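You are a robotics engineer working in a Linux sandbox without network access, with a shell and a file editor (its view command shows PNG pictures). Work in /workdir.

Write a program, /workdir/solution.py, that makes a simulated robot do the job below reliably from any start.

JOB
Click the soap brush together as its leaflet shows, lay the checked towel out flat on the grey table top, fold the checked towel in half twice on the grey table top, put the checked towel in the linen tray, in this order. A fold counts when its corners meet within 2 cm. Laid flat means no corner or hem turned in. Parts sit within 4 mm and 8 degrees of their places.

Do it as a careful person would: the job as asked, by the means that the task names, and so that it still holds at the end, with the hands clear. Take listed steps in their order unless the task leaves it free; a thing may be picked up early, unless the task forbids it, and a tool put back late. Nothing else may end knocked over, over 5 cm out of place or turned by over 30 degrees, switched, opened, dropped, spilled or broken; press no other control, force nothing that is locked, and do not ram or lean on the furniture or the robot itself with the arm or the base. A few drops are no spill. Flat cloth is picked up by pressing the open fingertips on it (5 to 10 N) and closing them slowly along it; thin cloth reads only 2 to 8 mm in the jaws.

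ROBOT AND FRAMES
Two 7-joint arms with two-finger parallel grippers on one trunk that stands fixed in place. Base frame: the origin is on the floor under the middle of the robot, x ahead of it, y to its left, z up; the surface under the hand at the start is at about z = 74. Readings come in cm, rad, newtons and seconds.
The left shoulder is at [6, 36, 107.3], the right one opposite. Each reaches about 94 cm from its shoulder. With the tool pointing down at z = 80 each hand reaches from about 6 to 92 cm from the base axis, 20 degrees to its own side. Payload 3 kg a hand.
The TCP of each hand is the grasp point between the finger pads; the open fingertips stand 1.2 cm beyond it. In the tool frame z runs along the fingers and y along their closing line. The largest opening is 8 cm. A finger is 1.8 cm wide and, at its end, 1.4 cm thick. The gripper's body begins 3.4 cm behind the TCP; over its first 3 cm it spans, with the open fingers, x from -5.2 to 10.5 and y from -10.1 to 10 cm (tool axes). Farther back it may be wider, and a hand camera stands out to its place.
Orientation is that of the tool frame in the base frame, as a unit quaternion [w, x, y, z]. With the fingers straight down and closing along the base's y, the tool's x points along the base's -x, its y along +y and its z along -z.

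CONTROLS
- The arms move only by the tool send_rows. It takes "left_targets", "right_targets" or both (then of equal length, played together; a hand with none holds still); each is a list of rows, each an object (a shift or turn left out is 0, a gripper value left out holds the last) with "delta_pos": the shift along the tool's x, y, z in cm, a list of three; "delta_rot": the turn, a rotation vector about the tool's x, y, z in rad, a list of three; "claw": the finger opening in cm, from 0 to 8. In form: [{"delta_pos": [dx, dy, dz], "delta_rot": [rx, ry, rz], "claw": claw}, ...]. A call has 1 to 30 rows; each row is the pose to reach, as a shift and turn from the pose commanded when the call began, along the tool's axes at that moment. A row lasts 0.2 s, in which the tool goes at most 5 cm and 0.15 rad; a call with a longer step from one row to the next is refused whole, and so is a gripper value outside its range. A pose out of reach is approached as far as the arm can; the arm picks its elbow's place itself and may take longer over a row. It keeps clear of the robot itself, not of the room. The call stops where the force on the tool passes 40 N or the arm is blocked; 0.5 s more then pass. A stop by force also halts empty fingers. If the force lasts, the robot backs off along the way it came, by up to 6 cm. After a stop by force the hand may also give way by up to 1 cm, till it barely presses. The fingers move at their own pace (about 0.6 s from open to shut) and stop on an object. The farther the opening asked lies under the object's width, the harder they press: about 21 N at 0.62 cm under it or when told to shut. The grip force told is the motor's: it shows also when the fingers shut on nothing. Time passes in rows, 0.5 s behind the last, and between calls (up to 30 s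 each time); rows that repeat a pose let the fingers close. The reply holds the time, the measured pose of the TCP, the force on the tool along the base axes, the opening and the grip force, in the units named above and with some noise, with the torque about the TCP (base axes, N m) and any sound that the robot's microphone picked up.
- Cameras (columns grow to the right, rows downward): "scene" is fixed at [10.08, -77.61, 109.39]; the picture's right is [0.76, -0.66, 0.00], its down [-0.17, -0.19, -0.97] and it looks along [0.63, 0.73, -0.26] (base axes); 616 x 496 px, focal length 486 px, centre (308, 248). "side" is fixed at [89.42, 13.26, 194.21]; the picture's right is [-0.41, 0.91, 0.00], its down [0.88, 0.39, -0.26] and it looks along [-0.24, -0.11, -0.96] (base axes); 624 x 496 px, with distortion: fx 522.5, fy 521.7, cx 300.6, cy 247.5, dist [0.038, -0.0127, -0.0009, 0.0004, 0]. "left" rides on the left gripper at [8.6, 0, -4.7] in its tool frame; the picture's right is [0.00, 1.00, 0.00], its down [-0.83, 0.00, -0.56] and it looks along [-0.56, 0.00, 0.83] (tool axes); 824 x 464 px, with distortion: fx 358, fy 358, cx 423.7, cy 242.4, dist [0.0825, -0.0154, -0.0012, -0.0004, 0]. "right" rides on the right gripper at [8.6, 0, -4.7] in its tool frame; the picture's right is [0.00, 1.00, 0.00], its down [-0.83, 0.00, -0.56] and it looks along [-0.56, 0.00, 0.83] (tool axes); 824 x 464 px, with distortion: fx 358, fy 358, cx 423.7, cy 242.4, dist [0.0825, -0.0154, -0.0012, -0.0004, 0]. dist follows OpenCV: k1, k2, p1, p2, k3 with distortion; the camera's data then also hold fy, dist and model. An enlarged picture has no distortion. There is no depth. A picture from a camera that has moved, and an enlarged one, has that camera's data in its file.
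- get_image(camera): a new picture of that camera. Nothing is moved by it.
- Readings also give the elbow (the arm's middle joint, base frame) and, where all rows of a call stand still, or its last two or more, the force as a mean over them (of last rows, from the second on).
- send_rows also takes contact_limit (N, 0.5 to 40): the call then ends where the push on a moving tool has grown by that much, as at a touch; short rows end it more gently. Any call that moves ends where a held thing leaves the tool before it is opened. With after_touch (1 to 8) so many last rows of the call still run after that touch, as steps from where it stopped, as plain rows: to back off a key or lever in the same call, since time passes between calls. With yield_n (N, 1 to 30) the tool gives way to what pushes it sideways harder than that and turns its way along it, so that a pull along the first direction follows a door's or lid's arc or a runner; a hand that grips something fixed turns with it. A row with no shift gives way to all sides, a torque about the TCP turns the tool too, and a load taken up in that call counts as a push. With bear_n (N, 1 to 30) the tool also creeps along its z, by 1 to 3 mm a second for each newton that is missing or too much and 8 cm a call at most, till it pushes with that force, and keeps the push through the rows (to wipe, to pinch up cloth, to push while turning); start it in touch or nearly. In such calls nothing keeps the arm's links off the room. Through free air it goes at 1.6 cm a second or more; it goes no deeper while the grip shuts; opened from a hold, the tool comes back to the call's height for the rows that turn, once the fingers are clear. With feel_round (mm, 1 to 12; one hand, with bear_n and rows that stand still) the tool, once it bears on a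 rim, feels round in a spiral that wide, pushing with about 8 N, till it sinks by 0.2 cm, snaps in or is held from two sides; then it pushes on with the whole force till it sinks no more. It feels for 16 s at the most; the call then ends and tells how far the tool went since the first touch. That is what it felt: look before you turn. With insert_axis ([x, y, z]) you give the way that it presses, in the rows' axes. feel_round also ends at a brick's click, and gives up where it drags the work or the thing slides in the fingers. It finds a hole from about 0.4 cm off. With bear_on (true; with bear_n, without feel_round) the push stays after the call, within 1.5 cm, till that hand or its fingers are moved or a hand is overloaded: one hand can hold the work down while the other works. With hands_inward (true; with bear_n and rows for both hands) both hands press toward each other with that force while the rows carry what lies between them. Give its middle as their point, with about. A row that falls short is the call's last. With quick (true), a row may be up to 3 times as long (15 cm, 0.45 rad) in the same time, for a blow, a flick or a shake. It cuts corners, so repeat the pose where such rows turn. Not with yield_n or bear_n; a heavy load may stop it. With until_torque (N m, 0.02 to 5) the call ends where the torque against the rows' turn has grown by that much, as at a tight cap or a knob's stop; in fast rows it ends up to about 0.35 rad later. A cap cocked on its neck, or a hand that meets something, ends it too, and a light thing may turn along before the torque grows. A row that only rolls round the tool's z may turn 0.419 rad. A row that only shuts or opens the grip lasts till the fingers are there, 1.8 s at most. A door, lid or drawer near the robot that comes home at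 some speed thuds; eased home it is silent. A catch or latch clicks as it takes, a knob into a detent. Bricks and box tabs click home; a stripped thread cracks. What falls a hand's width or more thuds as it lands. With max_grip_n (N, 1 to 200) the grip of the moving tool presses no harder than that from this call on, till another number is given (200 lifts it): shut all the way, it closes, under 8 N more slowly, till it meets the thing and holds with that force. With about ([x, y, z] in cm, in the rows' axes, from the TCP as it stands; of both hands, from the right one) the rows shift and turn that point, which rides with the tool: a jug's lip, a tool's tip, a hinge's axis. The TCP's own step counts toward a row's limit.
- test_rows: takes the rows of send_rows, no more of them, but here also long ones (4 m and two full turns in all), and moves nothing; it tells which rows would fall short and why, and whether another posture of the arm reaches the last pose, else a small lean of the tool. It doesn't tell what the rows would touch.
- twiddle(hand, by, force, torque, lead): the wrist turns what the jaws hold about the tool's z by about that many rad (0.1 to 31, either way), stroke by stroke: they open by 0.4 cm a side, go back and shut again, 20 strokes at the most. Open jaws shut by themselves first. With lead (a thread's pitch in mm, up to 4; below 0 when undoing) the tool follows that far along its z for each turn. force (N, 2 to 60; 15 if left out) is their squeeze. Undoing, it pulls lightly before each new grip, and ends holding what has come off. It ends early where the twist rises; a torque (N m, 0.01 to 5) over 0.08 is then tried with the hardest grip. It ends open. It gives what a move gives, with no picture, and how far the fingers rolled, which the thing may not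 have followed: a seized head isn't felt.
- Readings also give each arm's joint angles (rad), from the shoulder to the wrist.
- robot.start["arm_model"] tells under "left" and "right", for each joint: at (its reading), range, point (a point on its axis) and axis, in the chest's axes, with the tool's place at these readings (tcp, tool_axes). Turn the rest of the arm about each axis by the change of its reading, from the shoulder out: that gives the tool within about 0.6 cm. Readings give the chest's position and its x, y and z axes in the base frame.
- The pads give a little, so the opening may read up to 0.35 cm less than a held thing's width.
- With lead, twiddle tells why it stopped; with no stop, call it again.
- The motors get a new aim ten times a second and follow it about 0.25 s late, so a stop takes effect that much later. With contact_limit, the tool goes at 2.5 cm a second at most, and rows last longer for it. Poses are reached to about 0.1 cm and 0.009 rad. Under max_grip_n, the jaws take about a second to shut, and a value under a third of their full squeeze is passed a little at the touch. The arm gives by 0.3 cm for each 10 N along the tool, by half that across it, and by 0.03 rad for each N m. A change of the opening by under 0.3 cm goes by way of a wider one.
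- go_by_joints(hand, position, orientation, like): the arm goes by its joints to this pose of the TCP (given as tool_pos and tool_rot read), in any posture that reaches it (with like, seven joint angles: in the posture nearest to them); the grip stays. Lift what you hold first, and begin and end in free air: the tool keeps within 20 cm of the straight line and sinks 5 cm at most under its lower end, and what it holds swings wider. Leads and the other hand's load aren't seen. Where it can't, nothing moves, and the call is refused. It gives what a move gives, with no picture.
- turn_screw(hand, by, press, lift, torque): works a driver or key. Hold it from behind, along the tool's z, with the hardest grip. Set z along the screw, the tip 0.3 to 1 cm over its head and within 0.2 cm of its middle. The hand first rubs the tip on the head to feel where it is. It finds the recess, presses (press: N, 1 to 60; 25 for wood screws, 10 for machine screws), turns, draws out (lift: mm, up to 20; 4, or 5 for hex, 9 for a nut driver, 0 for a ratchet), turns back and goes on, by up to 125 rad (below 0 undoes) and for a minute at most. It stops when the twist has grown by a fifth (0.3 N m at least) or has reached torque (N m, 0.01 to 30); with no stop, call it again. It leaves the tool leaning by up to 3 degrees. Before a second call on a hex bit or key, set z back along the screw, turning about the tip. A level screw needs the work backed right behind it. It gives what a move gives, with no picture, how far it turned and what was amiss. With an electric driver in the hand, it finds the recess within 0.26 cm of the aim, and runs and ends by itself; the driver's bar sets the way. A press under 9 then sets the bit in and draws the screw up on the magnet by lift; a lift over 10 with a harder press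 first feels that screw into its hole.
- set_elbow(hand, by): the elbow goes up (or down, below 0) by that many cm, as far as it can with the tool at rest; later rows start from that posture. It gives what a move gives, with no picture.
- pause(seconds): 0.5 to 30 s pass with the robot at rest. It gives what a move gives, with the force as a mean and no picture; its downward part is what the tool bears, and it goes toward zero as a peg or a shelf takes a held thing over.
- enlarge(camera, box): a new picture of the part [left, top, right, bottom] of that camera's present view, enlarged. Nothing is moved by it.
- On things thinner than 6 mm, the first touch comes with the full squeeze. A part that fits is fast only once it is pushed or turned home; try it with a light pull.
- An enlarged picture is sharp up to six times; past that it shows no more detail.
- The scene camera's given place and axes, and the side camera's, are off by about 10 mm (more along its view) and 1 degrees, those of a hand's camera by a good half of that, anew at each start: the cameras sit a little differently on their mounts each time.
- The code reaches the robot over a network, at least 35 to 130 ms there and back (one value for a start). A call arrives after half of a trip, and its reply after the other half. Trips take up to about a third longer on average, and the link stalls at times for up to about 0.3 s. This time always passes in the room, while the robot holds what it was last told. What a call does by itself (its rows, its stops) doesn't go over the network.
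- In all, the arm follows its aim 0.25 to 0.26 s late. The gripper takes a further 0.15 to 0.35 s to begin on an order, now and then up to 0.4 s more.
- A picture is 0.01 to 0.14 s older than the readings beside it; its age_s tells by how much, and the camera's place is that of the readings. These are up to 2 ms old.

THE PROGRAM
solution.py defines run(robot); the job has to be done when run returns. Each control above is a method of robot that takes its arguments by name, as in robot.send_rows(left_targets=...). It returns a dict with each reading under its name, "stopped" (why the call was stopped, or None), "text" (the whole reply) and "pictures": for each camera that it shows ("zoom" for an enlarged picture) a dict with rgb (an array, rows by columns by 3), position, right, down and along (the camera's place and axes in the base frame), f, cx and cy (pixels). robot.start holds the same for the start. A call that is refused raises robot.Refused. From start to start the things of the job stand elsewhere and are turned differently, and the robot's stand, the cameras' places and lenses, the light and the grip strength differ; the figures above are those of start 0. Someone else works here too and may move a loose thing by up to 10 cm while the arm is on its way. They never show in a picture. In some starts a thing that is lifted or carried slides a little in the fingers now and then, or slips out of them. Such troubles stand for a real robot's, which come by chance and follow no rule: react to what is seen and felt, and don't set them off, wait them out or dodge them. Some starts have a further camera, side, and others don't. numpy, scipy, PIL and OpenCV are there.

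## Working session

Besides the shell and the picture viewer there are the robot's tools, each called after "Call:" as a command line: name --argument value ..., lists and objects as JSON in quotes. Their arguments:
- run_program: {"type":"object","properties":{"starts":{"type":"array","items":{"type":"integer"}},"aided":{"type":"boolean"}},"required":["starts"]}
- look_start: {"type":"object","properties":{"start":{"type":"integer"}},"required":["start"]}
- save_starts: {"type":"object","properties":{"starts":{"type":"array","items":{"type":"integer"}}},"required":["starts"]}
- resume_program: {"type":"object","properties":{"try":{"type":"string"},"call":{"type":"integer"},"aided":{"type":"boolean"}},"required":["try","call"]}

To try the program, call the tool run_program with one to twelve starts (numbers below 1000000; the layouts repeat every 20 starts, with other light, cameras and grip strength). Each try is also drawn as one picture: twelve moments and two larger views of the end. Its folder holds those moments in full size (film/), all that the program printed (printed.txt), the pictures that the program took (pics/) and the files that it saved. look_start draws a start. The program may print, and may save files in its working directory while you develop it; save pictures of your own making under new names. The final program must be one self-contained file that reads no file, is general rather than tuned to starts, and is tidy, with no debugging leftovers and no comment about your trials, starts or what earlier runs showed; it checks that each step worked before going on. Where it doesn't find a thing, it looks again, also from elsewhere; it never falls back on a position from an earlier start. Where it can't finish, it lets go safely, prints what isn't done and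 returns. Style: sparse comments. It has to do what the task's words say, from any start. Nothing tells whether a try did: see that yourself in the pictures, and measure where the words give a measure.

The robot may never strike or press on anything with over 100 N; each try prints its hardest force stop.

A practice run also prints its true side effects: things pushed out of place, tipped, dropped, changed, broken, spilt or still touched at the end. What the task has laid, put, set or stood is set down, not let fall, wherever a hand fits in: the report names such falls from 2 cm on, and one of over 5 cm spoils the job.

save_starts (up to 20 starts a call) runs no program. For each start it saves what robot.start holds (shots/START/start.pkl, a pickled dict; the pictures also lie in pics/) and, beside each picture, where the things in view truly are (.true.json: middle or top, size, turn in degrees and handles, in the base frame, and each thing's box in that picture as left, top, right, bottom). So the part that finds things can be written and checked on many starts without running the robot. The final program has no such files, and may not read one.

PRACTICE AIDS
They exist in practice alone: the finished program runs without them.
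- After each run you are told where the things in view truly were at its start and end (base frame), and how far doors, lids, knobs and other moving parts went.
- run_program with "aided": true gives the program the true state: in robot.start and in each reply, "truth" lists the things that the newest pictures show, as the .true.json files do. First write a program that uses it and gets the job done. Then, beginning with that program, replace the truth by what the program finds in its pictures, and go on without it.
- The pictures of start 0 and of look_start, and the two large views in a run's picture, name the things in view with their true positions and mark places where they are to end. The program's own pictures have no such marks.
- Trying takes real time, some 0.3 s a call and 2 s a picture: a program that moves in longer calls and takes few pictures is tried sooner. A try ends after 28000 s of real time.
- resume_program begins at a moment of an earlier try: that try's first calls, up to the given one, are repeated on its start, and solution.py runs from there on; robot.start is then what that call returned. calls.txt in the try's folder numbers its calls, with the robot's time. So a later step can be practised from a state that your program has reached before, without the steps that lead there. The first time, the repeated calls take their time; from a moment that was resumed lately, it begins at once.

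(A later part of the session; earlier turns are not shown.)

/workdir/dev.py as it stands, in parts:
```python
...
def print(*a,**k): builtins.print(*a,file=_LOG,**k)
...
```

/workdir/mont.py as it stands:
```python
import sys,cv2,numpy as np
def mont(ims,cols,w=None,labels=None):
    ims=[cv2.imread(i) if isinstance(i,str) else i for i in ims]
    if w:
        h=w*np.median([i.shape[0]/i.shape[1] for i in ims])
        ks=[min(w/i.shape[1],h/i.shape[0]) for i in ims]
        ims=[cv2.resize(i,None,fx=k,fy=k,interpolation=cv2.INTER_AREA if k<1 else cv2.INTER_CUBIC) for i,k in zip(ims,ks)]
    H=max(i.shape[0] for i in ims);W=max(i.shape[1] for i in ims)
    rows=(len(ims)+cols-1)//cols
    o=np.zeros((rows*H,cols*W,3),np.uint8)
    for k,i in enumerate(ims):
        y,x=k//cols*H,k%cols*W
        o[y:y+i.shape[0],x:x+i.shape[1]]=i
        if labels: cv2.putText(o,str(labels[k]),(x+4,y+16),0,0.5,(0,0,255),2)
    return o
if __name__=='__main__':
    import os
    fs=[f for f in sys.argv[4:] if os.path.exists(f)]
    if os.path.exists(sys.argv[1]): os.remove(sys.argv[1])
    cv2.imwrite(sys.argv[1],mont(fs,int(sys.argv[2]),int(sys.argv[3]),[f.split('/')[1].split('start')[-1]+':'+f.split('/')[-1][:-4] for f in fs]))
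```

```bash
cd /workdir && ls runs/158_start112/d/ | grep -E '^1[6-9]' | grep -v -E 'json|npz' | tr '\n' ' '; ls runs/158_start117/d/ | grep -E '^3[5-9]' | grep -v -E 'json|npz'| tr '\n' ' ';  ls runs/158_start116/d/ | grep -E '^(1[78]|38)' | grep -v -E 'json|npz'| tr '\n' ' '; sed -n '/^170 /,/^196 /p' runs/158_start112/log.txt | cut -c1-200
```

```text
160_peek_right.png 160_peek_right_plan.jpg 172_sidepic_scene.png 179_find_right.png 179_find_right_plan.jpg 182_find_right.png 182_find_right_plan.jpg 193_find_right.png 193_find_right_plan.jpg 196_find_right.png 196_find_right_plan.jpg 350_sidepic_scene.png 352_unravel_left.png 353_unravel_right.png 359_peek_left.png 359_peek_left_plan.jpg 371_sidepic_scene.png 378_find_right.png 378_find_right_plan.jpg 173_sidepic_scene.png 181_find_right.png 181_find_right_plan.jpg 381_sidepic_scene.png 389_find_right.png 389_find_right_plan.jpg 170 [462|295.1] lift_apart<lay l:[37.6,17.3,113.1] w0.21 g16 F[0,0,0] r:[38.5,-20.5,113.2] w0.2 g17 F[1,1,0]
171 [469|297.6] stretch<lift_apart l:[37.4,21.1,113.2] w0.21 g17 F[1,-1,0] r:[38.6,-24.3,113.2] w0.2 g17 F[0,1,0] touch
   > span 45.39
     truth ([[38.6,-23.7,113.8],[43.5,-23.2,84.4],[34.5,-2.7,96.7],[37.4,21.4,114.1]],0.16)
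173 [485|303.6] lay<unravel l:[62.7,21.4,77.3] w0.21 g17 F[-1,0,0] r:[63.3,-23.3,77.1] w0.2 g17 F[0,1,0]
174 [488|305.1] release<lay l:[62.7,21.3,77.3] w0.98 g0 F[-1,-1,0] r:[63.4,-23.3,77.1] w0.97 g0 F[0,0,0]
175 [491|306.5] lay<unravel l:[66.0,22.6,77.5] w0.98 g0 F[0,0,0] r:[65.4,-24.0,77.3] w0.97 g0 F[0,0,0]
176 [495|310.7] stand_over<find l:[47.4,29.5,112.0] w0.98 g0 F[0,1,0] r:[56.4,-1.1,113.9] w0.97 g0 F[-1,1,0]
177 [498|315.5] unwind<stand_over l:[47.5,29.7,112.0] w0.98 g0 F[-1,0,-1] r:[56.5,-1.1,113.8] w0.97 g0 F[0,0,0]
178 [500|317.1] stand_over<find r:[56.5,-1.1,113.8] w7.99 g0 F[0,0,1]
     truth ([[61.8,-23.5,74.9],[37.1,-21.2,74.9],[49.3,-3.0,75.0],[66.1,20.9,74.1]],0.39)
     sheet mid [61.22 -6.18] L[48.42 51.19] W[25.18 24.49] rag 12.4 blunt [ 0.2 20.7 11.2  0.5] area 613
180 [501|318.6] stand_over<find l:[47.4,29.6,112.0] w0.98 g0 F[0,0,0] r:[61.2,-7.3,114.2] w7.99 g0 F[-1,0,0]
181 [502|319.4] stand_over<find r:[61.2,-7.4,114.2] w7.99 g0 F[0,-1,0]
     sheet mid [53.11 -0.18] L[45.47 44.76] W[28.51 25.58] rag 13.6 blunt [20.7  3.   0.   0.4] area 613
STAGE -1 @182  open 0.39
183 [505|322.8] pick_up<unravel r:[52.3,-57.1,112.1] w7.99 g0 F[0,0,0]
184 [507|326.5] touch<pinch l:[60.0,-18.7,79.8] w4.53 g0 F[0,-1,1]
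185 [508|328.8] touch<pinch l:[60.0,-18.7,75.8] w4.53 g0 F[0,0,0]
186 [510|330.0] touch<pinch l:[60.0,-18.7,75.4] w4.48 g0 F[-1,1,6]
187 [522|336.1] slide<pinch l:[60.1,-18.8,75.4] w0.0 g6 F[0,0,6]
188 [525|337.3] take_hold<pinch l:[60.0,-18.6,75.9] w0.0 g6 F[0,0,1]
   > pinched l 0.0
189 [526|338.5] release<take_hold l:[60.0,-18.6,75.9] w4.01 g0 F[0,0,0]
   > LOST the pinch did not take the cloth as it should
190 [530|340.5] release<let_go l:[60.0,-18.6,75.9] w4.99 g0 F[0,0,0] r:[52.3,-57.2,112.1] w4.99 g0 F[-1,0,0]
191 [533|344.4] stand_over<find l:[47.6,29.8,112.0] w4.99 g0 F[0,0,-1] r:[56.6,-1.3,113.8] w4.99 g0 F[1,0,0]
192 [533|345.6] stand_over<find r:[56.5,-1.2,113.8] w7.98 g0 F[0,0,0]
     truth ([[60.2,-23.6,74.7],[37.0,-21.4,74.7],[49.1,-2.8,74.8],[66.1,20.9,74.1]],0.38)
     sheet mid [52.63 -0.04] L[45.33 45.1 ] W[27.05 24.58] rag 13.0 blunt [20.3  2.2  0.1  0.4] area 604
194 [535|347.1] stand_over<find l:[47.5,29.7,112.0] w4.99 g0 F[1,0,0] r:[60.8,-7.1,114.1] w7.98 g0 F[0,0,1]
195 [536|347.9] stand_over<find r:[60.9,-7.3,114.1] w7.98 g0 F[0,0,-1]
     sheet mid [52.55  0.07] L[45.23 45.13] W[27.15 24.69] rag 13.0 blunt [20.3  2.2  0.   0.4] area 602
STAGE -1 @196  open 0.38
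197 [538|351.2] pick_up<unravel r:[51.7,-57.3,112.0] w7.98 g0 F[1,1,0]
198 [540|355.0] touch<pinch l:[58.5,-18.6,79.8] w4.5 g0 F[0,0,0]
199 [542|357.3] touch<pinch l:[58.5,-18.7,75.8] w4.5 g0 F[0,1,0]
200 [545|358.5] touch<pinch l:[58.6,-18.8,75.4] w4.48 g0 F[-2,0,6]
201 [556|364.5] slide<pinch l:[58.6,-18.8,75.4] w0.04 g2 F[1,0,5]
202 [558|365.7] take_hold<pinch l:[58.6,-18.7,75.8] w0.0 g0 F[2,0,0]
   > pinched l 0.0
203 [560|367.1] release<take_hold l:[58.6,-18.7,75.8] w3.98 g0 F[1,1,0]
   > LOST the pinch did not take the cloth as it should
204 [564|369.6] release<let_go l:[58.6,-18.7,75.8] w4.96 g0 F[0,1,0] r:[51.7,-57.3,112.0] w4.97 g0 F[0,0,1]
205 [567|373.4] stand_over<find l:[47.5,29.9,111.9] w4.96 g0 F[0,0,0] r:[56.8,-1.4,113.8] w4.97 g0 F[1,-1,1]
206 [568|374.8] stand_over<find r:[56.9,-1.4,113.7] w7.96 g0 F[0,0,1]
     truth ([[58.6,-23.7,74.5],[37.0,-21.4,74.7],[49.0,-2.7,74.9],[66.1,20.9,74.1]],0.37)
     sheet mid [59.97 -5.59] L[48.2  51.31] W[22.85 22.58] rag 11.3 blunt [ 0.3 18.6 10.   0.4] area 592
STAGE -1 @207  open 0.37
208 [571|379.1] pick_up<unravel r:[52.0,-56.8,112.2] w7.96 g0 F[-1,0,-1]
209 [573|382.7] touch<pinch l:[42.7,-18.3,80.3] w4.51 g0 F[0,0,0]
210 [576|385.1] touch<pinch l:[43.0,-18.0,75.7] w4.51 g0 F[0,0,0]
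211 [578|386.4] touch<pinch l:[43.1,-18.0,75.5] w4.51 g0 F[0,0,5]
212 [585|390.1] slide<pinch l:[43.1,-18.1,75.5] w0.25 g17 F[0,0,6]
213 [587|391.3] take_hold<pinch l:[43.0,-17.9,76.0] w0.25 g17 F[0,1,0]
   > pinched l 0.25
214 [602|396.9] trail<unravel l:[39.7,-11.2,134.2] w0.25 g17 F[0,0,-1] r:[53.9,-47.5,104.0] w7.96 g0 F[0,0,0]
215 [604|398.1] unwind<trail l:[39.8,-11.3,134.2] w0.25 g17 F[0,0,-1] r:[53.9,-47.5,104.0] w7.96 g0 F[0,0,1]
216 [606|399.6] unwind<trail l:[39.8,-11.3,134.2] w0.25 g17 F[0,0,-1] r:[54.0,-47.2,104.0] w7.96 g0 F[0,0,0]
     truth ([[34.1,-7.5,116.4],[41.6,-4.5,130.1],[45.1,-9.1,89.4],[43.9,-15.7,84.0]],0.11)
   > hang l 50.35
218 [621|405.8] trail<unravel l:[60.3,2.4,79.1] w0.25 g17 F[0,0,0]
219 [624|407.0] release<trail l:[60.3,2.5,79.1] w4.05 g0 F[0,0,-1]
220 [628|411.6] trail<unravel l:[47.7,29.7,112.1] w4.05 g0 F[0,1,0]
221 [630|416.4] peek<take_corner r:[48.2,-17.4,107.0] w7.96 g0 F[0,0,-1]
222 [633|420.7] unwind<peek l:[47.7,29.6,112.1] w4.05 g0 F[0,-1,0] r:[48.3,-17.3,107.1] w7.96 g0 F[0,0,0]
     truth ([[60.0,8.0,74.7],[63.6,8.7,76.6],[47.9,-4.6,74.1],[43.5,-15.7,74.3]],0.37)
     sheet mid [51.96 -0.86] L[23.86 25.32] W[22.41 21.73] rag 5.1 blunt [0.2 6.8 0.1 1.6] area 481
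   > corner [ 7. -4.] 1.1 0.22
224 [635|423.2] touch<drag r:[46.2,-13.0,77.7] w3.95 g0 F[0,1,0]
225 [637|424.6] touch<drag r:[46.2,-13.0,75.7] w0.89 g0 F[1,0,0]
226 [640|426.4] touch<drag r:[46.2,-12.9,75.4] w0.63 g1 F[-1,0,5]
227 [648|429.8] slide<drag r:[32.4,-12.9,75.4] w0.62 g1 F[1,0,3]
228 [651|433.8] take_jutting<take_flat r:[27.4,-13.0,77.9] w8.03 g0 F[0,0,0]
229 [654|436.8] take_jutting<take_flat r:[33.8,-13.9,78.7] w8.03 g0 F[0,-1,0]
230 [660|440.1] take_jutting<take_flat r:[30.5,-13.8,76.2] w1.01 g0 F[0,0,0]
231 [663|441.6] take_jutting<take_flat r:[30.5,-13.8,76.2] w0.18 g17 F[0,0,0]
232 [666|442.9] take_hold<take_jutting r:[30.5,-13.9,77.0] w0.18 g17 F[0,0,0]
   > pinched r 0.18
233 [679|447.7] trail<unravel l:[54.0,44.9,104.0] w8.0 g0 F[0,1,0] r:[40.0,8.9,134.2] w0.18 g17 F[-1,1,0]
234 [686|452.0] unwind<trail l:[54.0,44.8,104.0] w8.0 g0 F[0,0,0] r:[39.8,8.7,134.2] w0.18 g17 F[0,0,0]
     truth ([[44.2,11.6,87.8],[37.5,9.3,77.9],[34.7,6.0,104.9],[40.4,8.5,134.7]],0.11)
   > hang r 55.45
236 [695|456.8] trail<unravel r:[65.1,-7.2,104.7] w0.18 g17 F[-1,1,0]
237 [697|457.8] trail<unravel r:[61.5,-5.7,97.6] w0.18 g16 F[0,0,1]
238 [703|462.0] peek<take_corner l:[48.4,14.6,106.9] w8.0 g0 F[0,-1,1]
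     truth ([[51.5,-0.3,74.1],[30.2,3.7,73.8],[52.7,-7.0,74.5],[62.2,-6.0,98.1]],0.33)
     sheet mid [46.22 -3.05] L[29.11 29.26] W[22.16 24.4 ] rag 6.8 blunt [2.  0.  8.6 4.3] area 510
   > corner [ -3. -16.] 0.9 0.62
240 [709|464.8] touch<drag l:[37.2,-5.2,77.9] w2.5 g0 F[0,0,0]
241 [713|467.0] touch<drag l:[37.3,-5.2,75.7] w0.61 g0 F[0,-1,1]
242 [715|468.2] touch<drag l:[37.3,-5.2,75.5] w0.6 g0 F[0,1,4]
243 [719|470.5] slide<drag l:[32.7,-5.2,75.5] w0.61 g0 F[0,1,4]
244 [727|474.5] take_jutting<take_flat l:[27.5,-6.6,77.9] w7.99 g0 F[0,-2,1]
245 [732|477.6] take_jutting<take_flat l:[33.6,-5.9,78.7] w7.99 g0 F[-1,0,-1]
246 [738|480.8] take_jutting<take_flat l:[30.6,-5.9,76.2] w1.01 g0 F[0,0,0]
247 [740|482.3] take_jutting<take_flat l:[30.6,-5.9,76.3] w0.35 g17 F[0,0,1]
248 [742|483.5] take_hold<take_jutting l:[30.6,-5.9,77.0] w0.36 g17 F[-1,0,0]
   > pinched l 0.36
249 [752|487.1] lift_apart<unravel l:[37.5,20.5,113.2] w0.33 g17 F[0,-1,0] r:[38.6,-23.4,113.3] w0.18 g17 F[0,0,1]
250 [756|489.3] stretch<lift_apart l:[37.5,23.3,113.3] w0.33 g17 F[0,-2,0] r:[38.6,-26.3,113.4] w0.19 g18 F[-1,2,1] touch
   > span 49.61
     truth ([[40.7,14.5,95.4],[35.7,24.9,105.9],[41.7,-12.6,88.0],[39.3,-26.5,113.8]],0.18)
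252 [770|494.8] open_diagonal<unravel l:[56.4,23.4,83.0] w0.33 g17 F[0,-2,-1] r:[57.2,-25.6,83.3] w0.21 g17 F[0,2,1]
     truth ([[47.3,15.1,74.1],[54.8,28.0,76.4],[40.2,-12.8,74.1],[57.9,-25.9,83.8]],0.35)
     truth ([[47.4,15.0,74.1],[54.8,28.1,76.4],[40.2,-12.8,74.1],[57.9,-25.9,83.8]],0.35)
   > weave -5.0 42.0
255 [775|496.1] open_diagonal<unravel l:[57.3,21.3,81.3] w0.33 g17 F[0,0,0] r:[58.3,-23.6,78.1] w0.21 g17 F[-1,1,0]
256 [777|497.3] release<open_diagonal l:[57.3,21.3,81.3] w4.04 g0 F[0,0,1]
257 [780|498.7] open_diagonal<unravel l:[57.3,21.3,93.2] w4.04 g0 F[-1,0,0] r:[54.2,-21.6,81.1] w0.21 g17 F[0,0,0]
258 [789|504.0] peek<take_corner l:[47.1,14.4,107.2] w8.01 g0 F[0,0,0]
     truth ([[47.6,15.3,74.1],[59.5,28.9,75.1],[40.4,-12.9,74.1],[54.8,-21.8,81.6]],0.39)
     sheet mid [50.3   5.99] L[44.59 46.12] W[18.99 18.29] rag 9.3 blunt [14.8  0.1  0.1  2.3] area 514
   > corner [12.  7.] -0.2 0.23
260 [795|506.4] touch<drag l:[51.9,14.4,77.8] w3.52 g0 F[0,0,-1]
261 [797|507.9] touch<drag l:[52.1,14.6,75.7] w0.92 g1 F[0,0,0]
262 [800|509.1] touch<drag l:[52.1,14.6,75.5] w0.58 g0 F[-1,0,4]
263 [809|513.8] slide<drag l:[33.0,14.6,75.5] w0.59 g0 F[1,-2,4]
264 [816|517.8] take_jutting<take_flat l:[27.5,14.0,78.0] w7.99 g0 F[-1,0,0]
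265 [822|520.9] take_jutting<take_flat l:[33.7,14.8,78.7] w7.99 g0 F[1,1,0]
266 [828|524.1] take_jutting<take_flat l:[30.5,14.8,76.2] w0.91 g1 F[0,0,-1]
267 [829|525.0] take_jutting<take_flat l:[30.6,14.8,76.2] w0.0 g16 F[0,-1,0]
268 [832|526.2] take_hold<take_jutting l:[30.6,14.8,77.0] w0.0 g17 F[0,-1,0]
   > pinched l 0.0
269 [834|527.4] release<take_hold l:[30.6,14.8,77.0] w4.0 g0 F[0,-1,0]
270 [842|531.5] peek<take_corner l:[47.0,14.5,107.2] w8.0 g0 F[0,0,1]
271 [848|535.0] unwind<peek l:[47.1,14.4,107.0] w8.0 g0 F[0,-1,0] r:[54.2,-21.6,81.1] w0.21 g17 F[-1,0,-1]
     truth ([[29.9,12.4,73.8],[39.1,27.6,74.9],[30.0,-17.4,74.0],[54.8,-21.8,81.6]],0.41)
     sheet mid [42.64  4.86] L[44.24 45.1 ] W[19.71 20.34] rag 9.9 blunt [ 3.7 13.4  0.   0.1] area 594
   > corner [-2. 11.] -0.4 0.68
273 [855|537.9] touch<drag l:[37.6,18.5,77.8] w2.5 g0 F[1,1,1]
274 [859|539.7] touch<drag l:[37.6,18.5,76.0] w0.58 g0 F[0,0,1] touch
275 [862|541.1] touch<drag l:[37.6,18.5,75.9] w0.58 g0 F[-1,0,3]
276 [868|543.3] slide<drag l:[32.8,17.8,75.8] w0.58 g0 F[2,0,3]
277 [876|547.4] take_jutting<take_flat l:[27.4,17.4,78.0] w7.98 g0 F[0,0,0]
278 [882|550.4] take_jutting<take_flat l:[33.8,18.2,78.8] w7.98 g0 F[0,-1,0]
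279 [889|553.6] take_jutting<take_flat l:[30.6,18.1,76.3] w0.3 g7 F[0,0,0]
280 [891|554.9] take_jutting<take_flat l:[30.6,18.1,76.3] w0.3 g17 F[0,0,0]
281 [896|556.5] take_hold<take_jutting l:[30.6,18.1,77.1] w0.29 g17 F[0,1,0]
   > pinched l 0.29
282 [905|560.0] lift_apart<lay l:[37.7,18.1,113.1] w0.26 g17 F[1,0,0] r:[38.6,-20.9,113.2] w0.21 g17 F[0,0,0]
283 [909|562.5] stretch<lift_apart l:[37.5,22.5,113.0] w0.26 g17 F[0,-1,0] r:[38.6,-25.4,113.2] w0.21 g17 F[0,1,1]
   > span 47.83
   > LOST these are not neighbouring corners
284 [921|566.3] let_go<stow l:[48.9,11.7,78.3] w0.26 g17 F[1,0,0] r:[49.4,-14.4,78.2] w0.21 g17 F[0,1,0]
285 [925|567.9] release<let_go l:[48.9,11.7,78.2] w5.0 g0 F[0,0,0] r:[49.3,-14.4,78.1] w5.02 g0 F[0,0,1]
286 [930|572.3] stand_over<find l:[47.5,29.5,112.1] w5.0 g0 F[0,0,0] r:[56.6,-1.2,114.0] w5.02 g0 F[0,0,-1]
287 [931|574.2] unwind<stand_over l:[47.6,29.6,112.1] w5.0 g0 F[0,0,0] r:[56.5,-1.3,114.0] w5.02 g0 F[0,-1,0]
288 [931|575.4] stand_over<find r:[56.5,-1.3,114.0] w7.99 g0 F[0,0,0]
     truth ([[44.0,14.9,74.1],[51.6,18.4,75.0],[56.5,-6.3,74.1],[47.8,-18.8,74.1]],0.21)
     sheet mid [50.84 -0.66] L[37.37 37.08] W[9.06 8.86] rag 1.7 blunt [2.  1.5 2.2 0.1] area 347
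STAGE -1 @289 mid[-0.  1.] L[37.4 37.1] W[9.1 8.9] r1.7 b2.2 a0.221 open 0.21
290 [935|579.7] pick_up<unravel r:[52.1,-57.1,111.8] w7.99 g0 F[0,1,0]
291 [938|583.1] touch<pinch l:[50.9,13.0,80.2] w4.49 g0 F[0,-1,0]
292 [944|585.7] touch<pinch l:[51.0,12.9,76.3] w4.49 g0 F[0,0,2] touch
293 [947|586.9] touch<pinch l:[51.0,12.9,76.2] w4.49 g0 F[-1,1,5]
294 [956|590.5] slide<pinch l:[50.9,12.8,76.2] w0.93 g15 F[-1,-1,8]
295 [962|593.0] take_hold<pinch l:[50.9,12.8,76.8] w0.5 g16 F[0,0,3]
   > pinched l 0.5
296 [978|598.6] trail<unravel l:[40.0,-11.2,134.2] w0.43 g14 F[0,0,-1] r:[53.9,-47.3,104.0] w7.99 g0 F[0,0,0]
297 [987|602.2] unwind<trail l:[39.8,-11.2,134.2] w0.43 g14 F[0,-1,-1] r:[53.9,-47.3,104.1] w7.99 g0 F[0,1,0]
     truth ([[40.3,-5.7,123.5],[44.2,-10.9,132.7],[41.9,-2.8,98.5],[34.0,-14.5,88.5]],0.09)
   > hang l 45.1
299 [1005|608.1] trail<unravel l:[60.7,2.8,79.4] w0.43 g14 F[0,0,0]
300 [1014|613.8] release<trail l:[60.7,2.8,79.4] w4.04 g0 F[0,1,1]
301 [1019|618.4] trail<unravel l:[47.4,29.8,111.9] w4.04 g0 F[1,1,-2]
302 [1021|622.4] peek<take_corner r:[48.3,-17.3,106.9] w7.99 g0 F[0,1,0]
     truth ([[61.8,6.8,74.1],[66.1,3.7,80.0],[51.8,5.4,74.1],[36.1,-13.3,74.1]],0.25)
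     sheet mid [49.59 -3.69] L[28.21 30.65] W[13.59 13.48] rag 4.3 blunt [0.5 5.9 2.1 6.1] area 309
   > corner [-1. -2.] 0.5 0.22
304 [1024|625.2] touch<drag r:[40.1,-11.7,77.7] w3.01 g0 F[1,2,0]
305 [1028|627.1] touch<drag r:[40.0,-11.8,75.7] w0.62 g0 F[0,0,0]
306 [1030|628.4] touch<drag r:[40.0,-11.8,75.4] w0.62 g0 F[0,-1,3]
307 [1035|630.6] slide<drag r:[32.8,-11.7,75.4] w0.62 g0 F[1,1,4]
308 [1038|634.6] take_jutting<take_flat r:[27.4,-11.6,77.9] w7.99 g0 F[0,0,0]
309 [1041|637.7] take_jutting<take_flat r:[33.8,-12.2,78.7] w7.99 g0 F[0,0,0]
310 [1046|640.9] take_jutting<take_flat r:[30.5,-12.2,76.2] w0.19 g7 F[-1,-1,0]
311 [1048|642.2] take_jutting<take_flat r:[30.5,-12.2,76.2] w0.18 g17 F[1,-1,0]
312 [1050|643.5] take_hold<take_jutting r:[30.5,-12.3,77.1] w0.18 g17 F[-1,0,0]
   > pinched r 0.18
313 [1062|648.3] trail<unravel l:[53.9,44.7,104.1] w8.01 g0 F[1,-1,0] r:[39.6,8.8,134.3] w0.18 g18 F[1,0,0]
     truth ([[37.8,-2.7,90.1],[36.5,12.6,77.4],[47.1,5.2,102.6],[39.1,9.0,134.7]],0.12)
   > hang r 55.45
315 [1072|653.1] trail<unravel r:[65.3,-7.1,104.7] w0.18 g17 F[0,1,0]
316 [1074|654.1] trail<unravel r:[61.5,-5.7,97.7] w0.18 g17 F[0,0,0]
317 [1080|658.2] peek<take_corner l:[48.3,14.8,107.2] w8.01 g0 F[0,0,-1]
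     truth ([[45.4,-7.1,74.1],[35.9,12.0,74.5],[68.4,-10.5,74.1],[61.0,-5.5,98.1]],0.28)
     sheet mid [49.11  1.76] L[31.72 33.05] W[17.89 17.38] rag 6.7 blunt [9.6 0.8 7.6 0.8] area 388
   > corner [1. 7.] -1.0 0.47
319 [1085|660.6] touch<drag l:[40.3,12.9,77.8] w4.98 g0 F[0,0,0]
320 [1089|662.5] touch<drag l:[40.3,12.9,75.6] w0.43 g0 F[-1,0,0]
321 [1091|663.7] touch<drag l:[40.4,12.9,75.5] w0.6 g0 F[0,1,6]
322 [1097|665.9] slide<drag l:[32.4,12.9,75.5] w0.61 g0 F[1,-1,4]
323 [1104|670.0] take_jutting<take_flat l:[27.6,12.9,78.0] w7.98 g0 F[-1,-1,1]
324 [1109|673.0] take_jutting<take_flat l:[33.6,13.8,78.8] w7.98 g0 F[0,1,0]
325 [1115|676.2] take_jutting<take_flat l:[30.6,13.7,76.2] w0.3 g8 F[0,0,0]
326 [1117|677.5] take_jutting<take_flat l:[30.6,13.7,76.2] w0.28 g17 F[0,1,1]
327 [1120|678.8] take_hold<take_jutting l:[30.6,13.7,77.0] w0.28 g17 F[0,0,0]
   > pinched l 0.28
328 [1128|682.6] lift_apart<unravel l:[37.7,20.4,113.2] w0.31 g17 F[0,0,0] r:[38.6,-23.6,113.2] w0.18 g17 F[1,0,0]
329 [1135|685.9] stretch<lift_apart l:[37.5,26.1,113.2] w0.31 g17 F[0,-1,-1] r:[38.6,-29.4,113.2] w0.18 g17 F[1,2,0] touch
   > span 55.47
     truth ([[33.6,11.9,93.4],[35.7,25.3,113.9],[39.8,-11.2,87.7],[38.2,-29.2,113.7]],0.22)
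331 [1150|692.2] open_diagonal<unravel l:[56.3,26.2,83.2] w0.31 g17 F[0,-2,-1] r:[57.4,-28.5,83.0] w0.18 g17 F[0,1,0]
     truth ([[39.5,11.4,74.1],[54.5,25.5,84.0],[39.3,-12.0,74.1],[57.0,-28.3,83.6]],0.44)
   > weave 1.0 25.0
334 [1155|693.6] open_diagonal<unravel l:[57.3,24.3,81.2] w0.31 g17 F[1,0,0] r:[58.2,-26.4,78.7] w0.18 g17 F[-1,0,0]
335 [1157|694.9] release<open_diagonal l:[57.3,24.3,81.3] w4.0 g0 F[0,0,0]
336 [1160|696.1] open_diagonal<unravel l:[57.2,24.3,93.3] w4.0 g0 F[0,0,-1] r:[54.3,-24.6,81.2] w0.18 g17 F[0,0,0]
337 [1168|701.3] peek<take_corner l:[47.1,14.4,107.0] w7.97 g0 F[1,0,0]
     truth ([[39.4,11.6,74.1],[59.3,28.2,74.6],[39.4,-12.2,74.1],[53.8,-24.3,81.7]],0.52)
     sheet mid [49.83  5.73] L[44.43 45.72] W[20.02 19.1 ] rag 9.7 blunt [13.6  0.1  0.1  2.9] area 616
   > corner [4. 3.] -0.2 0.16
339 [1174|703.8] touch<drag l:[44.0,11.4,77.7] w4.0 g0 F[0,0,0]
340 [1176|705.2] touch<drag l:[43.9,11.2,75.8] w0.96 g0 F[0,0,0]
341 [1179|707.2] touch<drag l:[43.9,11.2,75.4] w0.57 g0 F[-1,0,3]
342 [1185|710.0] slide<drag l:[32.9,11.2,75.4] w0.57 g0 F[1,0,4]
343 [1191|714.1] take_jutting<take_flat l:[27.5,10.7,78.0] w7.99 g0 F[0,1,0]
344 [1197|717.1] take_jutting<take_flat l:[33.7,11.4,78.8] w7.99 g0 F[-1,0,0]
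345 [1204|720.3] take_jutting<take_flat l:[30.6,11.3,76.2] w1.47 g0 F[0,1,0]
346 [1205|721.2] take_jutting<take_flat l:[30.6,11.3,76.2] w0.19 g28 F[0,0,0]
347 [1208|722.4] take_hold<take_jutting l:[30.6,11.3,76.9] w0.2 g17 F[0,0,0]
   > pinched l 0.2
348 [1218|726.7] lift_apart<lay l:[37.9,18.0,113.1] w0.2 g17 F[-1,0,0] r:[38.3,-20.8,113.1] w0.18 g18 F[0,0,0]
349 [1223|729.0] stretch<lift_apart l:[37.9,21.4,113.2] w0.2 g17 F[0,0,0] r:[38.3,-24.0,113.1] w0.18 g17 F[0,0,0] touch
   > span 45.33
     truth ([[37.9,21.5,114.0],[38.1,22.8,80.7],[38.1,-24.3,80.4],[38.3,-23.6,113.6]],0.09)
351 [1237|735.1] lay<unravel l:[62.4,21.2,77.1] w0.2 g17 F[0,0,0] r:[63.4,-23.5,77.3] w0.18 g18 F[0,0,0]
352 [1239|737.0] release<lay l:[62.4,21.2,77.1] w0.98 g0 F[0,0,-1] r:[63.5,-23.6,77.3] w0.98 g0 F[1,-1,0]
353 [1243|738.6] lay<unravel l:[65.7,22.5,77.3] w0.98 g0 F[0,1,0] r:[65.2,-24.1,77.4] w0.98 g0 F[0,0,0]
354 [1246|742.8] stand_over<find l:[47.4,29.7,111.9] w0.98 g0 F[0,0,0] r:[56.4,-1.1,113.9] w0.98 g0 F[-1,1,0]
355 [1247|745.5] unwind<stand_over l:[47.5,29.7,112.0] w0.98 g0 F[0,-1,0] r:[56.4,-1.2,113.9] w0.98 g0 F[-1,0,0]
356 [1249|748.2] unwind<stand_over l:[47.5,29.7,112.0] w0.98 g0 F[0,0,0] r:[56.6,-1.2,114.0] w0.98 g0 F[1,0,0]
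357 [1249|749.8] stand_over<find r:[56.6,-1.2,114.0] w8.0 g0 F[-1,0,-1]
     truth ([[66.9,22.2,74.5],[33.5,22.3,74.4],[34.1,-25.2,74.1],[67.5,-24.1,74.1]],0.99)
     sheet mid [50.12 -1.12] L[47.27 47.08] W[33.17 33.19] rag 0.5 blunt [0.2 0.3 0.1 0.4] area 1568
STAGE 0 @358 mid[-1.  0.] L[47.3 47.1] W[33.2 33.2] r0.5 b0.4 a1.006 open 0.99 dg -0.2/-0.1
Traceback (most recent call last):
  File "<string>", line 126, in run
  File "solution.py", line 8, in run
    T.stow(); print('RES DONE')
    ~~~~~~^^
  File "/workdir/src/g_towel.py", line 482, in stow
    stage = DEBUG_STAGE(stage, sheet, self)
  File "<string>", line 194, in DEBUG_STAGE
<run_path>.Failed: time is up
```

```bash
cd /workdir && python3 mont.py v/a.jpg 5 370 runs/158_start112/d/{160*plan.jpg,172_sidepic_scene.png,182*plan.jpg} runs/158_start117/d/{350_sidepic_scene.png,359*plan.jpg,371_sidepic_scene.png,378*plan.jpg} runs/158_start116/d/{173_sidepic_scene.png,181*plan.jpg,381_sidepic_scene.png,389*plan.jpg} runs/158_start114/d/{276,218}*plan.jpg runs/158_start119/d/255*plan.jpg runs/158_start118/d/400*plan.jpg
```

```text
(no output)
```

View /workdir/v/a.jpg

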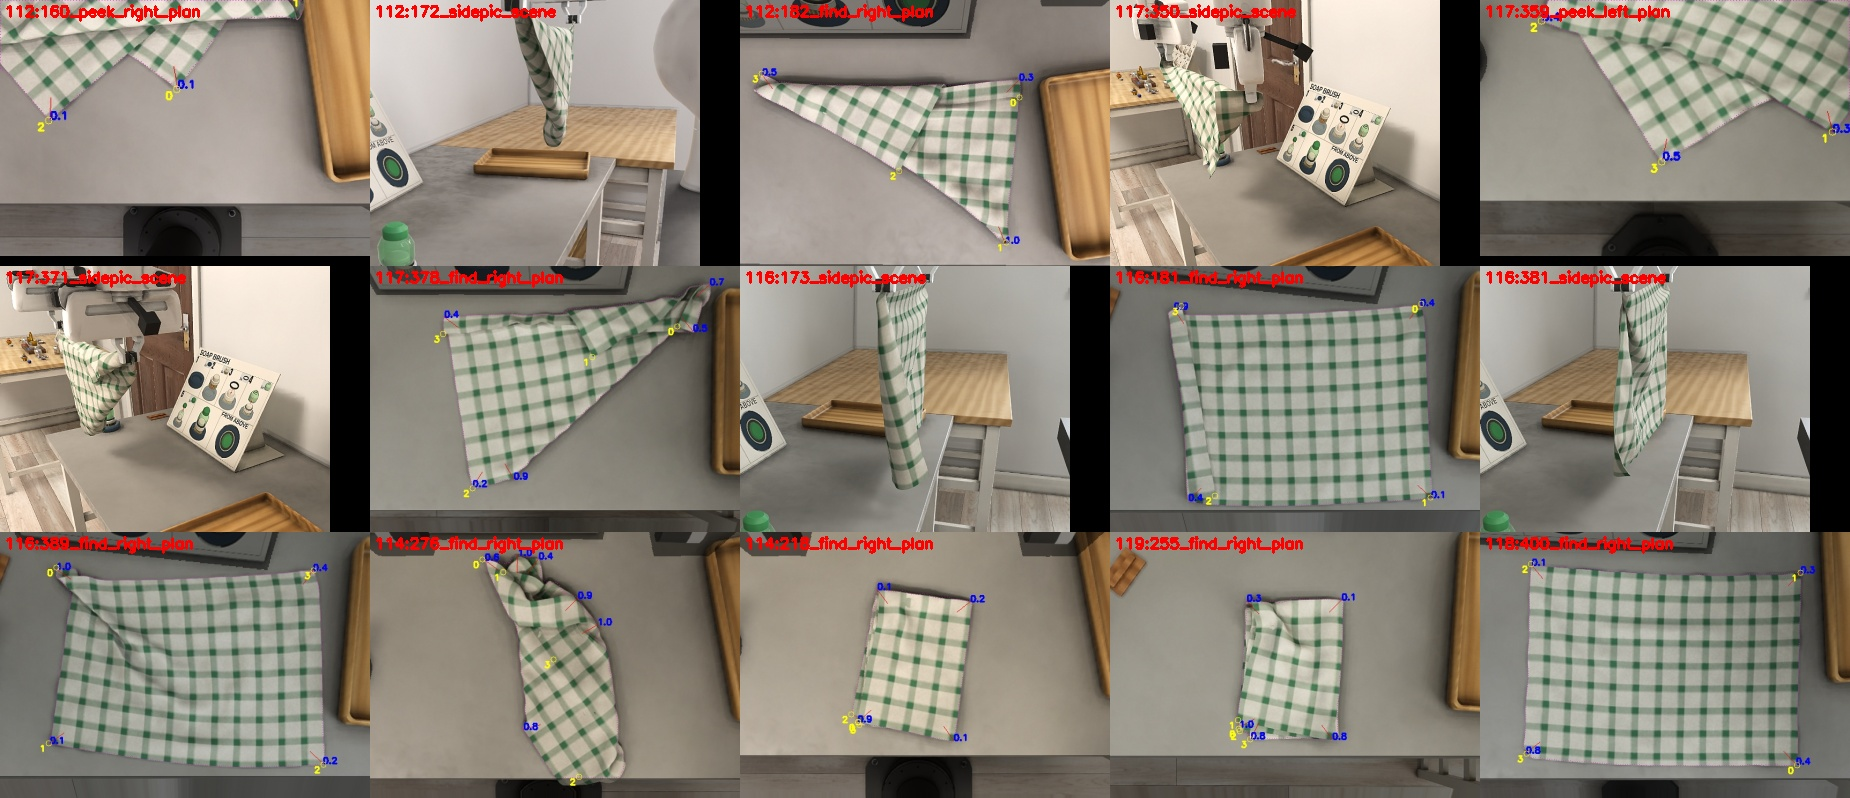

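```bash
cd /workdir && python3 - <<'E'
import glob,re
for d in sorted(glob.glob('runs/1[2-5]*')):
    if int(d[5:8])<126: continue
    try: L=open(d+'/log.txt').read().split('\n')
    except: continue
    cur=[]
    for l in L:
        if 'PAIRS' in l: cur=[l[l.index('PAIRS')+6:].replace(' ','_')]
        m=re.match(r'   > (jut|OFF|pinched) (.*)',l)
        if m: cur.append(m[2] if m[1]=='pinched' else m[1][0]+m[2].split()[0])
        if 'SPREAD' in l and any(c[0]=='j' for c in cur):
            print(d[5:].replace('start',''),l.split()[1],' '.join(cur[-5:]),l[l.index('SPREAD')+6:]); cur=[]
E
diff <(sed -n '/def take_jutting/,/def release/p;/def take_middle/,/def put_in_tray/p' src_ctx12b/g_towel.py) <(sed -n '/def take_jutting/,/def take_flat/p;/def take_middle/,/def put_in_tray/p' src/g_towel.py) | grep '^<'; grep -n "SCOOP =" src_ctx12b/*.py
```

```text
145_79 b [-0.2_-0.3]_[-0.3_-0.3] j14.82 l 0.29 r 0.48  3.0 [-1.1 -0.8  1.   0.9]
146_79 b [-0.2_-0.3]_[-0.3_-0.3] j15.46 l 0.27 r 0.48  1.3 [-0.2 -0.1 -0.1  0.4]
151_107 2 L01_[-0.1_-0.3]_[-0.2_-0.1] j1.19 O-0.35 l 0.26 r 0.5  1.3 x[-0.2 -0.1  0.2  0. ] y[-0.4 -0.4  0.6  0.3]
158_114 -1 L23_[_0.1_-0.2]_[-0.4_-0.2] j1.36 O-0.3 l 0.28 r 0.41  2.3 x[-0.2 -0.1  1.1 -0.7] y[-0.2 -0.3  1.  -0.4]
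158_119 -1 L23_[-0.1__0.5]_[-0.3__0.4] j1.52 O-0.3 l 0.26 r 0.45  3.9 x[ 0.2  1.7 -0.2 -1.6] y[ 0.5  0.6  0.3 -1.5]
<             brink = crease - ahead * (crease[0] - self.site.front + MARGIN) / ahead[0]
<                 self.take_jutting({"left": brink[1] + DEBUG["off"]()}, TWO_PLIES)
<         span, brink = self.span() - 0.8, np.array([self.site.front - MARGIN, max(taken[1], -3)])
<         goal = np.array([self.site.front - MARGIN - DEBUG["jut"](), hem[1]])
<     def slanted(self, hand, place, height, tilt, opening, yaw=0.0):
<         """The pose with the fingers slanting ahead, one below the other, and the lower one's tip at a place."""
<         rotation = turn(yaw * UP) @ turn([0, -tilt, 0]) @ down(-SIDE[hand] * math.pi / 2)
<         return at(place, TABLE + height) + rotation @ [0, SIDE[hand] * opening / 2, -TIP], rotation
< 
<     def take_jutting(self, places, thickness):
<     def take_jutting(self, places, thickness):
<         """Slips each lower finger under cloth that juts over the table's edge, raises it and shuts the other on it."""
<         """Slips each lower finger under cloth that juts over the table's edge, raises it and shuts the other on it."""
<         def poses(ahead, height, tilt, opening=8.0):
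<         def poses(ahead, height, tilt, opening=8.0):
<             return {h: self.slanted(h, (self.site.front - MARGIN + ahead, y), height, tilt, opening) for h, y in places.items()}
<             return {h: self.slanted(h, (self.site.front - MARGIN + ahead, y), height, tilt, opening) for h, y in places.items()}
< 
< 
<         self.carry(*(poses(*point) for point in SCOOP[:3]), claw=dict.fromkeys(places, 8))
<         self.carry(*(poses(*point) for point in SCOOP[:3]), claw=dict.fromkeys(places, 8))
<         self.carry(*(poses(*point) for point in SCOOP[3:]), speed=6)
<         self.carry(*(poses(*point) for point in SCOOP[3:]), speed=6)
<         self.arms.send({h: [(*poses(*SCOOP[-1], w)[h], w) for w in np.linspace(7.5, 0, 13)] for h in places}, max_grip_n=12)
<         self.arms.send({h: [(*poses(*SCOOP[-1], w)[h], w) for w in np.linspace(7.5, 0, 13)] for h in places}, max_grip_n=12)
<         self.take_hold(dict.fromkeys(places, 0.0), thickness)
<         self.take_hold(dict.fromkeys(places, 0.0), thickness)
< 
< 
<     def put_in_tray(self, pack):
<         """Tows the folded towel over the rim by its closed corner, on a curve that leaves it in line with the tray."""
<         self.sight_tray()
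<         hand, (middle, angle) = "right", self.site.tray
<         corner = max(pack.corners, key=lambda c: c @ heading(-DIAGONAL))
<         first, last = unit(corner - pack.middle), heading(angle - DIAGONAL + 0.08)
<         # The towel follows like a cart with its axle this far behind its middle.
<         start, end = pack.middle - 4.3 * first, middle + 12.4 * heading(angle - DIAGONAL) - 18 * last
<         curve = interpolate.CubicHermiteSpline((0, 1), (start, end), dist(start, end) * np.array([0.3 * first, 1.7 * last]))
<         self.pinch({hand: self.stance(hand, corner - 1.6 * first, bearing(-first), math.pi / 2, 4.5, -1.2)}, clear=3)
<         legs = []
<         for share in np.linspace(0, 1, 25) ** 1.3:
<             ahead = unit(curve(share, 1))
<             place = curve(share) + 17 * ahead
<             height = np.interp((place - middle) @ left_of(heading(angle)), (15, 24), (6, 1.5))
<             legs.append({hand: self.holding(hand, place, height, bearing(-ahead), ("tray",))})
<         self.carry(*legs, {hand: self.holding(hand, place + last, 1.6, bearing(-last), ("tray",))}, speed=10)
<         self.release([hand], 3.0)
< 
<     def sight_tray(self):
<         middle = self.site.tray[0]
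<         self.stand_over(middle)
<         self.site.tray = find_tray([self.site.screen(self.eyes.look("right"))], middle, (34, 34)) or self.site.tray
< 
<     def stow(self):
<         """Looks at the towel after every step, and does next what its shape calls for."""
<         stage, expected = -1, self.spot(0, -8)
<         for count in range(ROUNDS):
<             cloth, before = self.find(expected), stage
<             sheet, slack = Sheet(cloth.outline), np.interp(count, (ROUNDS / 4, ROUNDS / 2), (0, 0.7))
<             slack = DEBUG["slack"](before)
<             stage = next((k for k, shape in enumerate(SHAPES[:stage + 2]) if self.misses < 5 and sheet.fits(*shape, slack)), -1)
<             stage = DEBUG_STAGE(stage, sheet, self)
<             if stage == 2 and self.floor(sheet.middle):
<                 if all(self.floor(corner, -0.3) for corner in sheet.corners):
<                     return
<                 stage = -1
<             try:
<                 if stage >= 0:
<                     (self.fold_lengthwise, self.fold_across, self.put_in_tray)[stage](sheet)
<                 else:
<                     self.spread(cloth, sheet, before >= 0)
<                 self.misses, expected = 0, (self.spot(-6, 0), self.spot(-4, 0), self.site.tray[0], self.room)[stage]
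<             except Lost as e:
<                 DEBUG_PRINT("LOST", e)
<                 self.let_go()
<                 self.misses, expected = self.misses + 1, self.room
<         raise Failed("the towel does not come to lie as it should")
src_ctx12b/e_cloth.py:12:SCOOP = ((-4.5, 9, 0), (-5.5, 3, 0.1), (-5, -0.5, 0.52), (-3, -2.6, 0.64), (-0.6, -3.0, TILT),
```

```bash
cd /workdir && python3 - <<'E'
import glob,re
out=[]
for d in sorted(glob.glob('runs/*')):
    if int(d[5:8])<100: continue
    try: L=open(d+'/log.txt').read().split('\n')
    except: continue
    seen=False; j=''; v=[]
    for l in L:
        if 'fold_across' in l or 'take_middle' in l: seen=True
        m=re.match(r'   > (jut|on table) (\S+)',l)
        if m: j='j'+m[2][:5]
        m=re.search(r'SPREAD (\S+)|max (\S+)$',l)
        if m and seen: v.append(f'{j}:{m[1] or m[2]}'); seen=False; j=''
    if v: out.append(d[5:].replace('start','')+' '+','.join(v))
print(' | '.join(out))
E
sed -n '/STAGE 1/,/SPREAD/p' runs/158_start119/log.txt | cut -c1-170 | grep -v -E "stand_over|unwind"
```

```text
102_80 :3.9,:1.0 | 102_81 :5.0 | 102_84 :1.1,:1.5,:2.3 | 102_85 :4.2,:3.8,:4.8 | 102_87 :3.7,:3.7 | 102_93 :6.2,:4.0,:3.6 | 102_95 :3.8,:4.2,:1.2 | 102_97 :5.0,:5.0 | 102_98 :0.9,:1.6 | 109_79 :1.3 | 110_79 :1.3 | 111_79 :1.2 | 118_79 :1.0 | 122_79 :27.5 | 123_79 :3.8 | 124_79 :9.2 | 129_79 :6.4 | 133_79 :1.2 | 134_79 :1.1 | 142_79 j14.04:15.0 | 145_79 j14.82:3.0 | 146_79 j15.46:1.3 | 151_107 j1.19:1.3 | 158_114 j1.36:2.3 | 158_119 j1.52:3.9
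STAGE 1 @228 mid[-9.  0.] L[47.6 47.2] W[17. 17.] r0.9 b0.5 a0.515 open 0.5 PAIRS L23 [-0.1  0.5] [-0.3  0.4]
   > JUT 1.6
229 [693|440.4] touch<drag l:[69.7,12.3,77.6] w7.98 g0 F[-1,-1,0] r:[70.0,-14.9,77.8] w7.96 g0 F[0,-2,-1]
230 [695|441.9] touch<drag l:[69.8,12.5,75.8] w7.98 g0 F[0,1,1] r:[69.8,-14.6,75.6] w7.96 g0 F[0,1,1]
231 [699|443.2] touch<drag l:[69.7,12.5,75.4] w7.98 g0 F[-1,0,2] r:[69.8,-14.5,75.4] w7.96 g0 F[-1,0,4]
232 [706|445.5] slide<drag l:[65.8,12.4,75.4] w7.98 g0 F[2,0,3] r:[65.6,-14.6,75.4] w7.96 g0 F[1,0,4]
     truth ([[50.5,-25.1,74.1],[50.4,-24.6,74.2],[50.0,22.7,74.3],[50.3,22.3,74.1]],0.51)
     sheet mid [59.17 -1.19] L[47.5  47.22] W[14.95 15.12] rag 0.6 blunt [0.1 0.1 0.3 0. ] area 706
   > jut 1.52 0.21
236 [716|454.7] take_middle<fold_across r:[68.8,-19.3,89.8] w7.96 g0 F[0,0,0]
   > OFF -0.3
237 [719|459.3] take_jutting<take_middle l:[47.4,-2.7,78.1] w7.98 g0 F[0,0,-1]
238 [723|462.4] take_jutting<take_middle l:[53.9,-1.5,78.7] w7.98 g0 F[0,0,0]
239 [734|465.6] take_jutting<take_middle l:[50.6,-1.5,76.3] w3.06 g0 F[1,1,-1]
240 [737|466.4] take_jutting<take_middle l:[50.6,-1.5,76.3] w1.45 g0 F[0,-1,0]
241 [742|468.2] take_hold<take_jutting l:[50.6,-1.5,77.1] w0.26 g16 F[0,0,0]
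   > pinched l 0.26
242 [749|470.4] touch<pinch r:[64.3,-1.2,78.1] w4.76 g0 F[0,0,1]
243 [756|472.4] touch<pinch r:[64.5,-1.2,75.9] w4.34 g0 F[0,-1,0]
244 [760|473.8] touch<pinch r:[64.4,-1.2,75.6] w4.34 g0 F[1,0,7]
245 [772|477.7] slide<pinch r:[64.5,-1.2,75.6] w0.45 g18 F[0,1,5]
246 [776|479.0] take_hold<pinch r:[64.4,-1.2,76.1] w0.45 g17 F[0,-1,0]
   > pinched r 0.45
247 [787|481.8] fold_across<stow l:[53.7,-1.3,101.8] w0.26 g16 F[-1,0,-2] r:[66.8,-1.3,102.1] w0.45 g18 F[-1,0,0]
248 [804|485.4] fold_across<stow l:[43.0,5.0,102.2] w0.26 g16 F[0,-2,0] r:[42.7,-7.6,102.2] w0.45 g18 F[0,2,-1]
249 [833|491.3] fold_across<stow l:[76.3,5.2,76.8] w0.26 g16 F[0,-2,-1] r:[76.5,-7.7,76.6] w0.45 g18 F[0,2,1]
250 [838|492.7] release<fold_across l:[76.4,5.3,76.7] w4.0 g0 F[-1,0,0] r:[76.5,-7.8,76.6] w4.07 g0 F[0,0,0]
251 [843|495.1] fold_across<stow l:[76.4,13.2,88.5] w4.0 g0 F[1,0,0] r:[76.6,-15.6,88.5] w4.07 g0 F[0,0,0]
     truth ([[56.1,8.5,74.2],[57.6,8.6,74.4],[55.7,8.3,74.1],[54.3,6.5,74.1]],0.25)
     sheet mid [66.38 -0.58] L[24.15 23.77] W[17.08 16.83] rag 1.1 blunt [0.6 1.3 0.2 0.3] area 408
STAGE -1 @255 mid[-5.  1.] L[24.1 23.8] W[17.1 16.8] r1.1 b1.3 a0.260 open 0.25 SPREAD 3.9 x[ 0.2  1.7 -0.2 -1.6] y[ 0.5  0.6  0.3 -1.5]
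```

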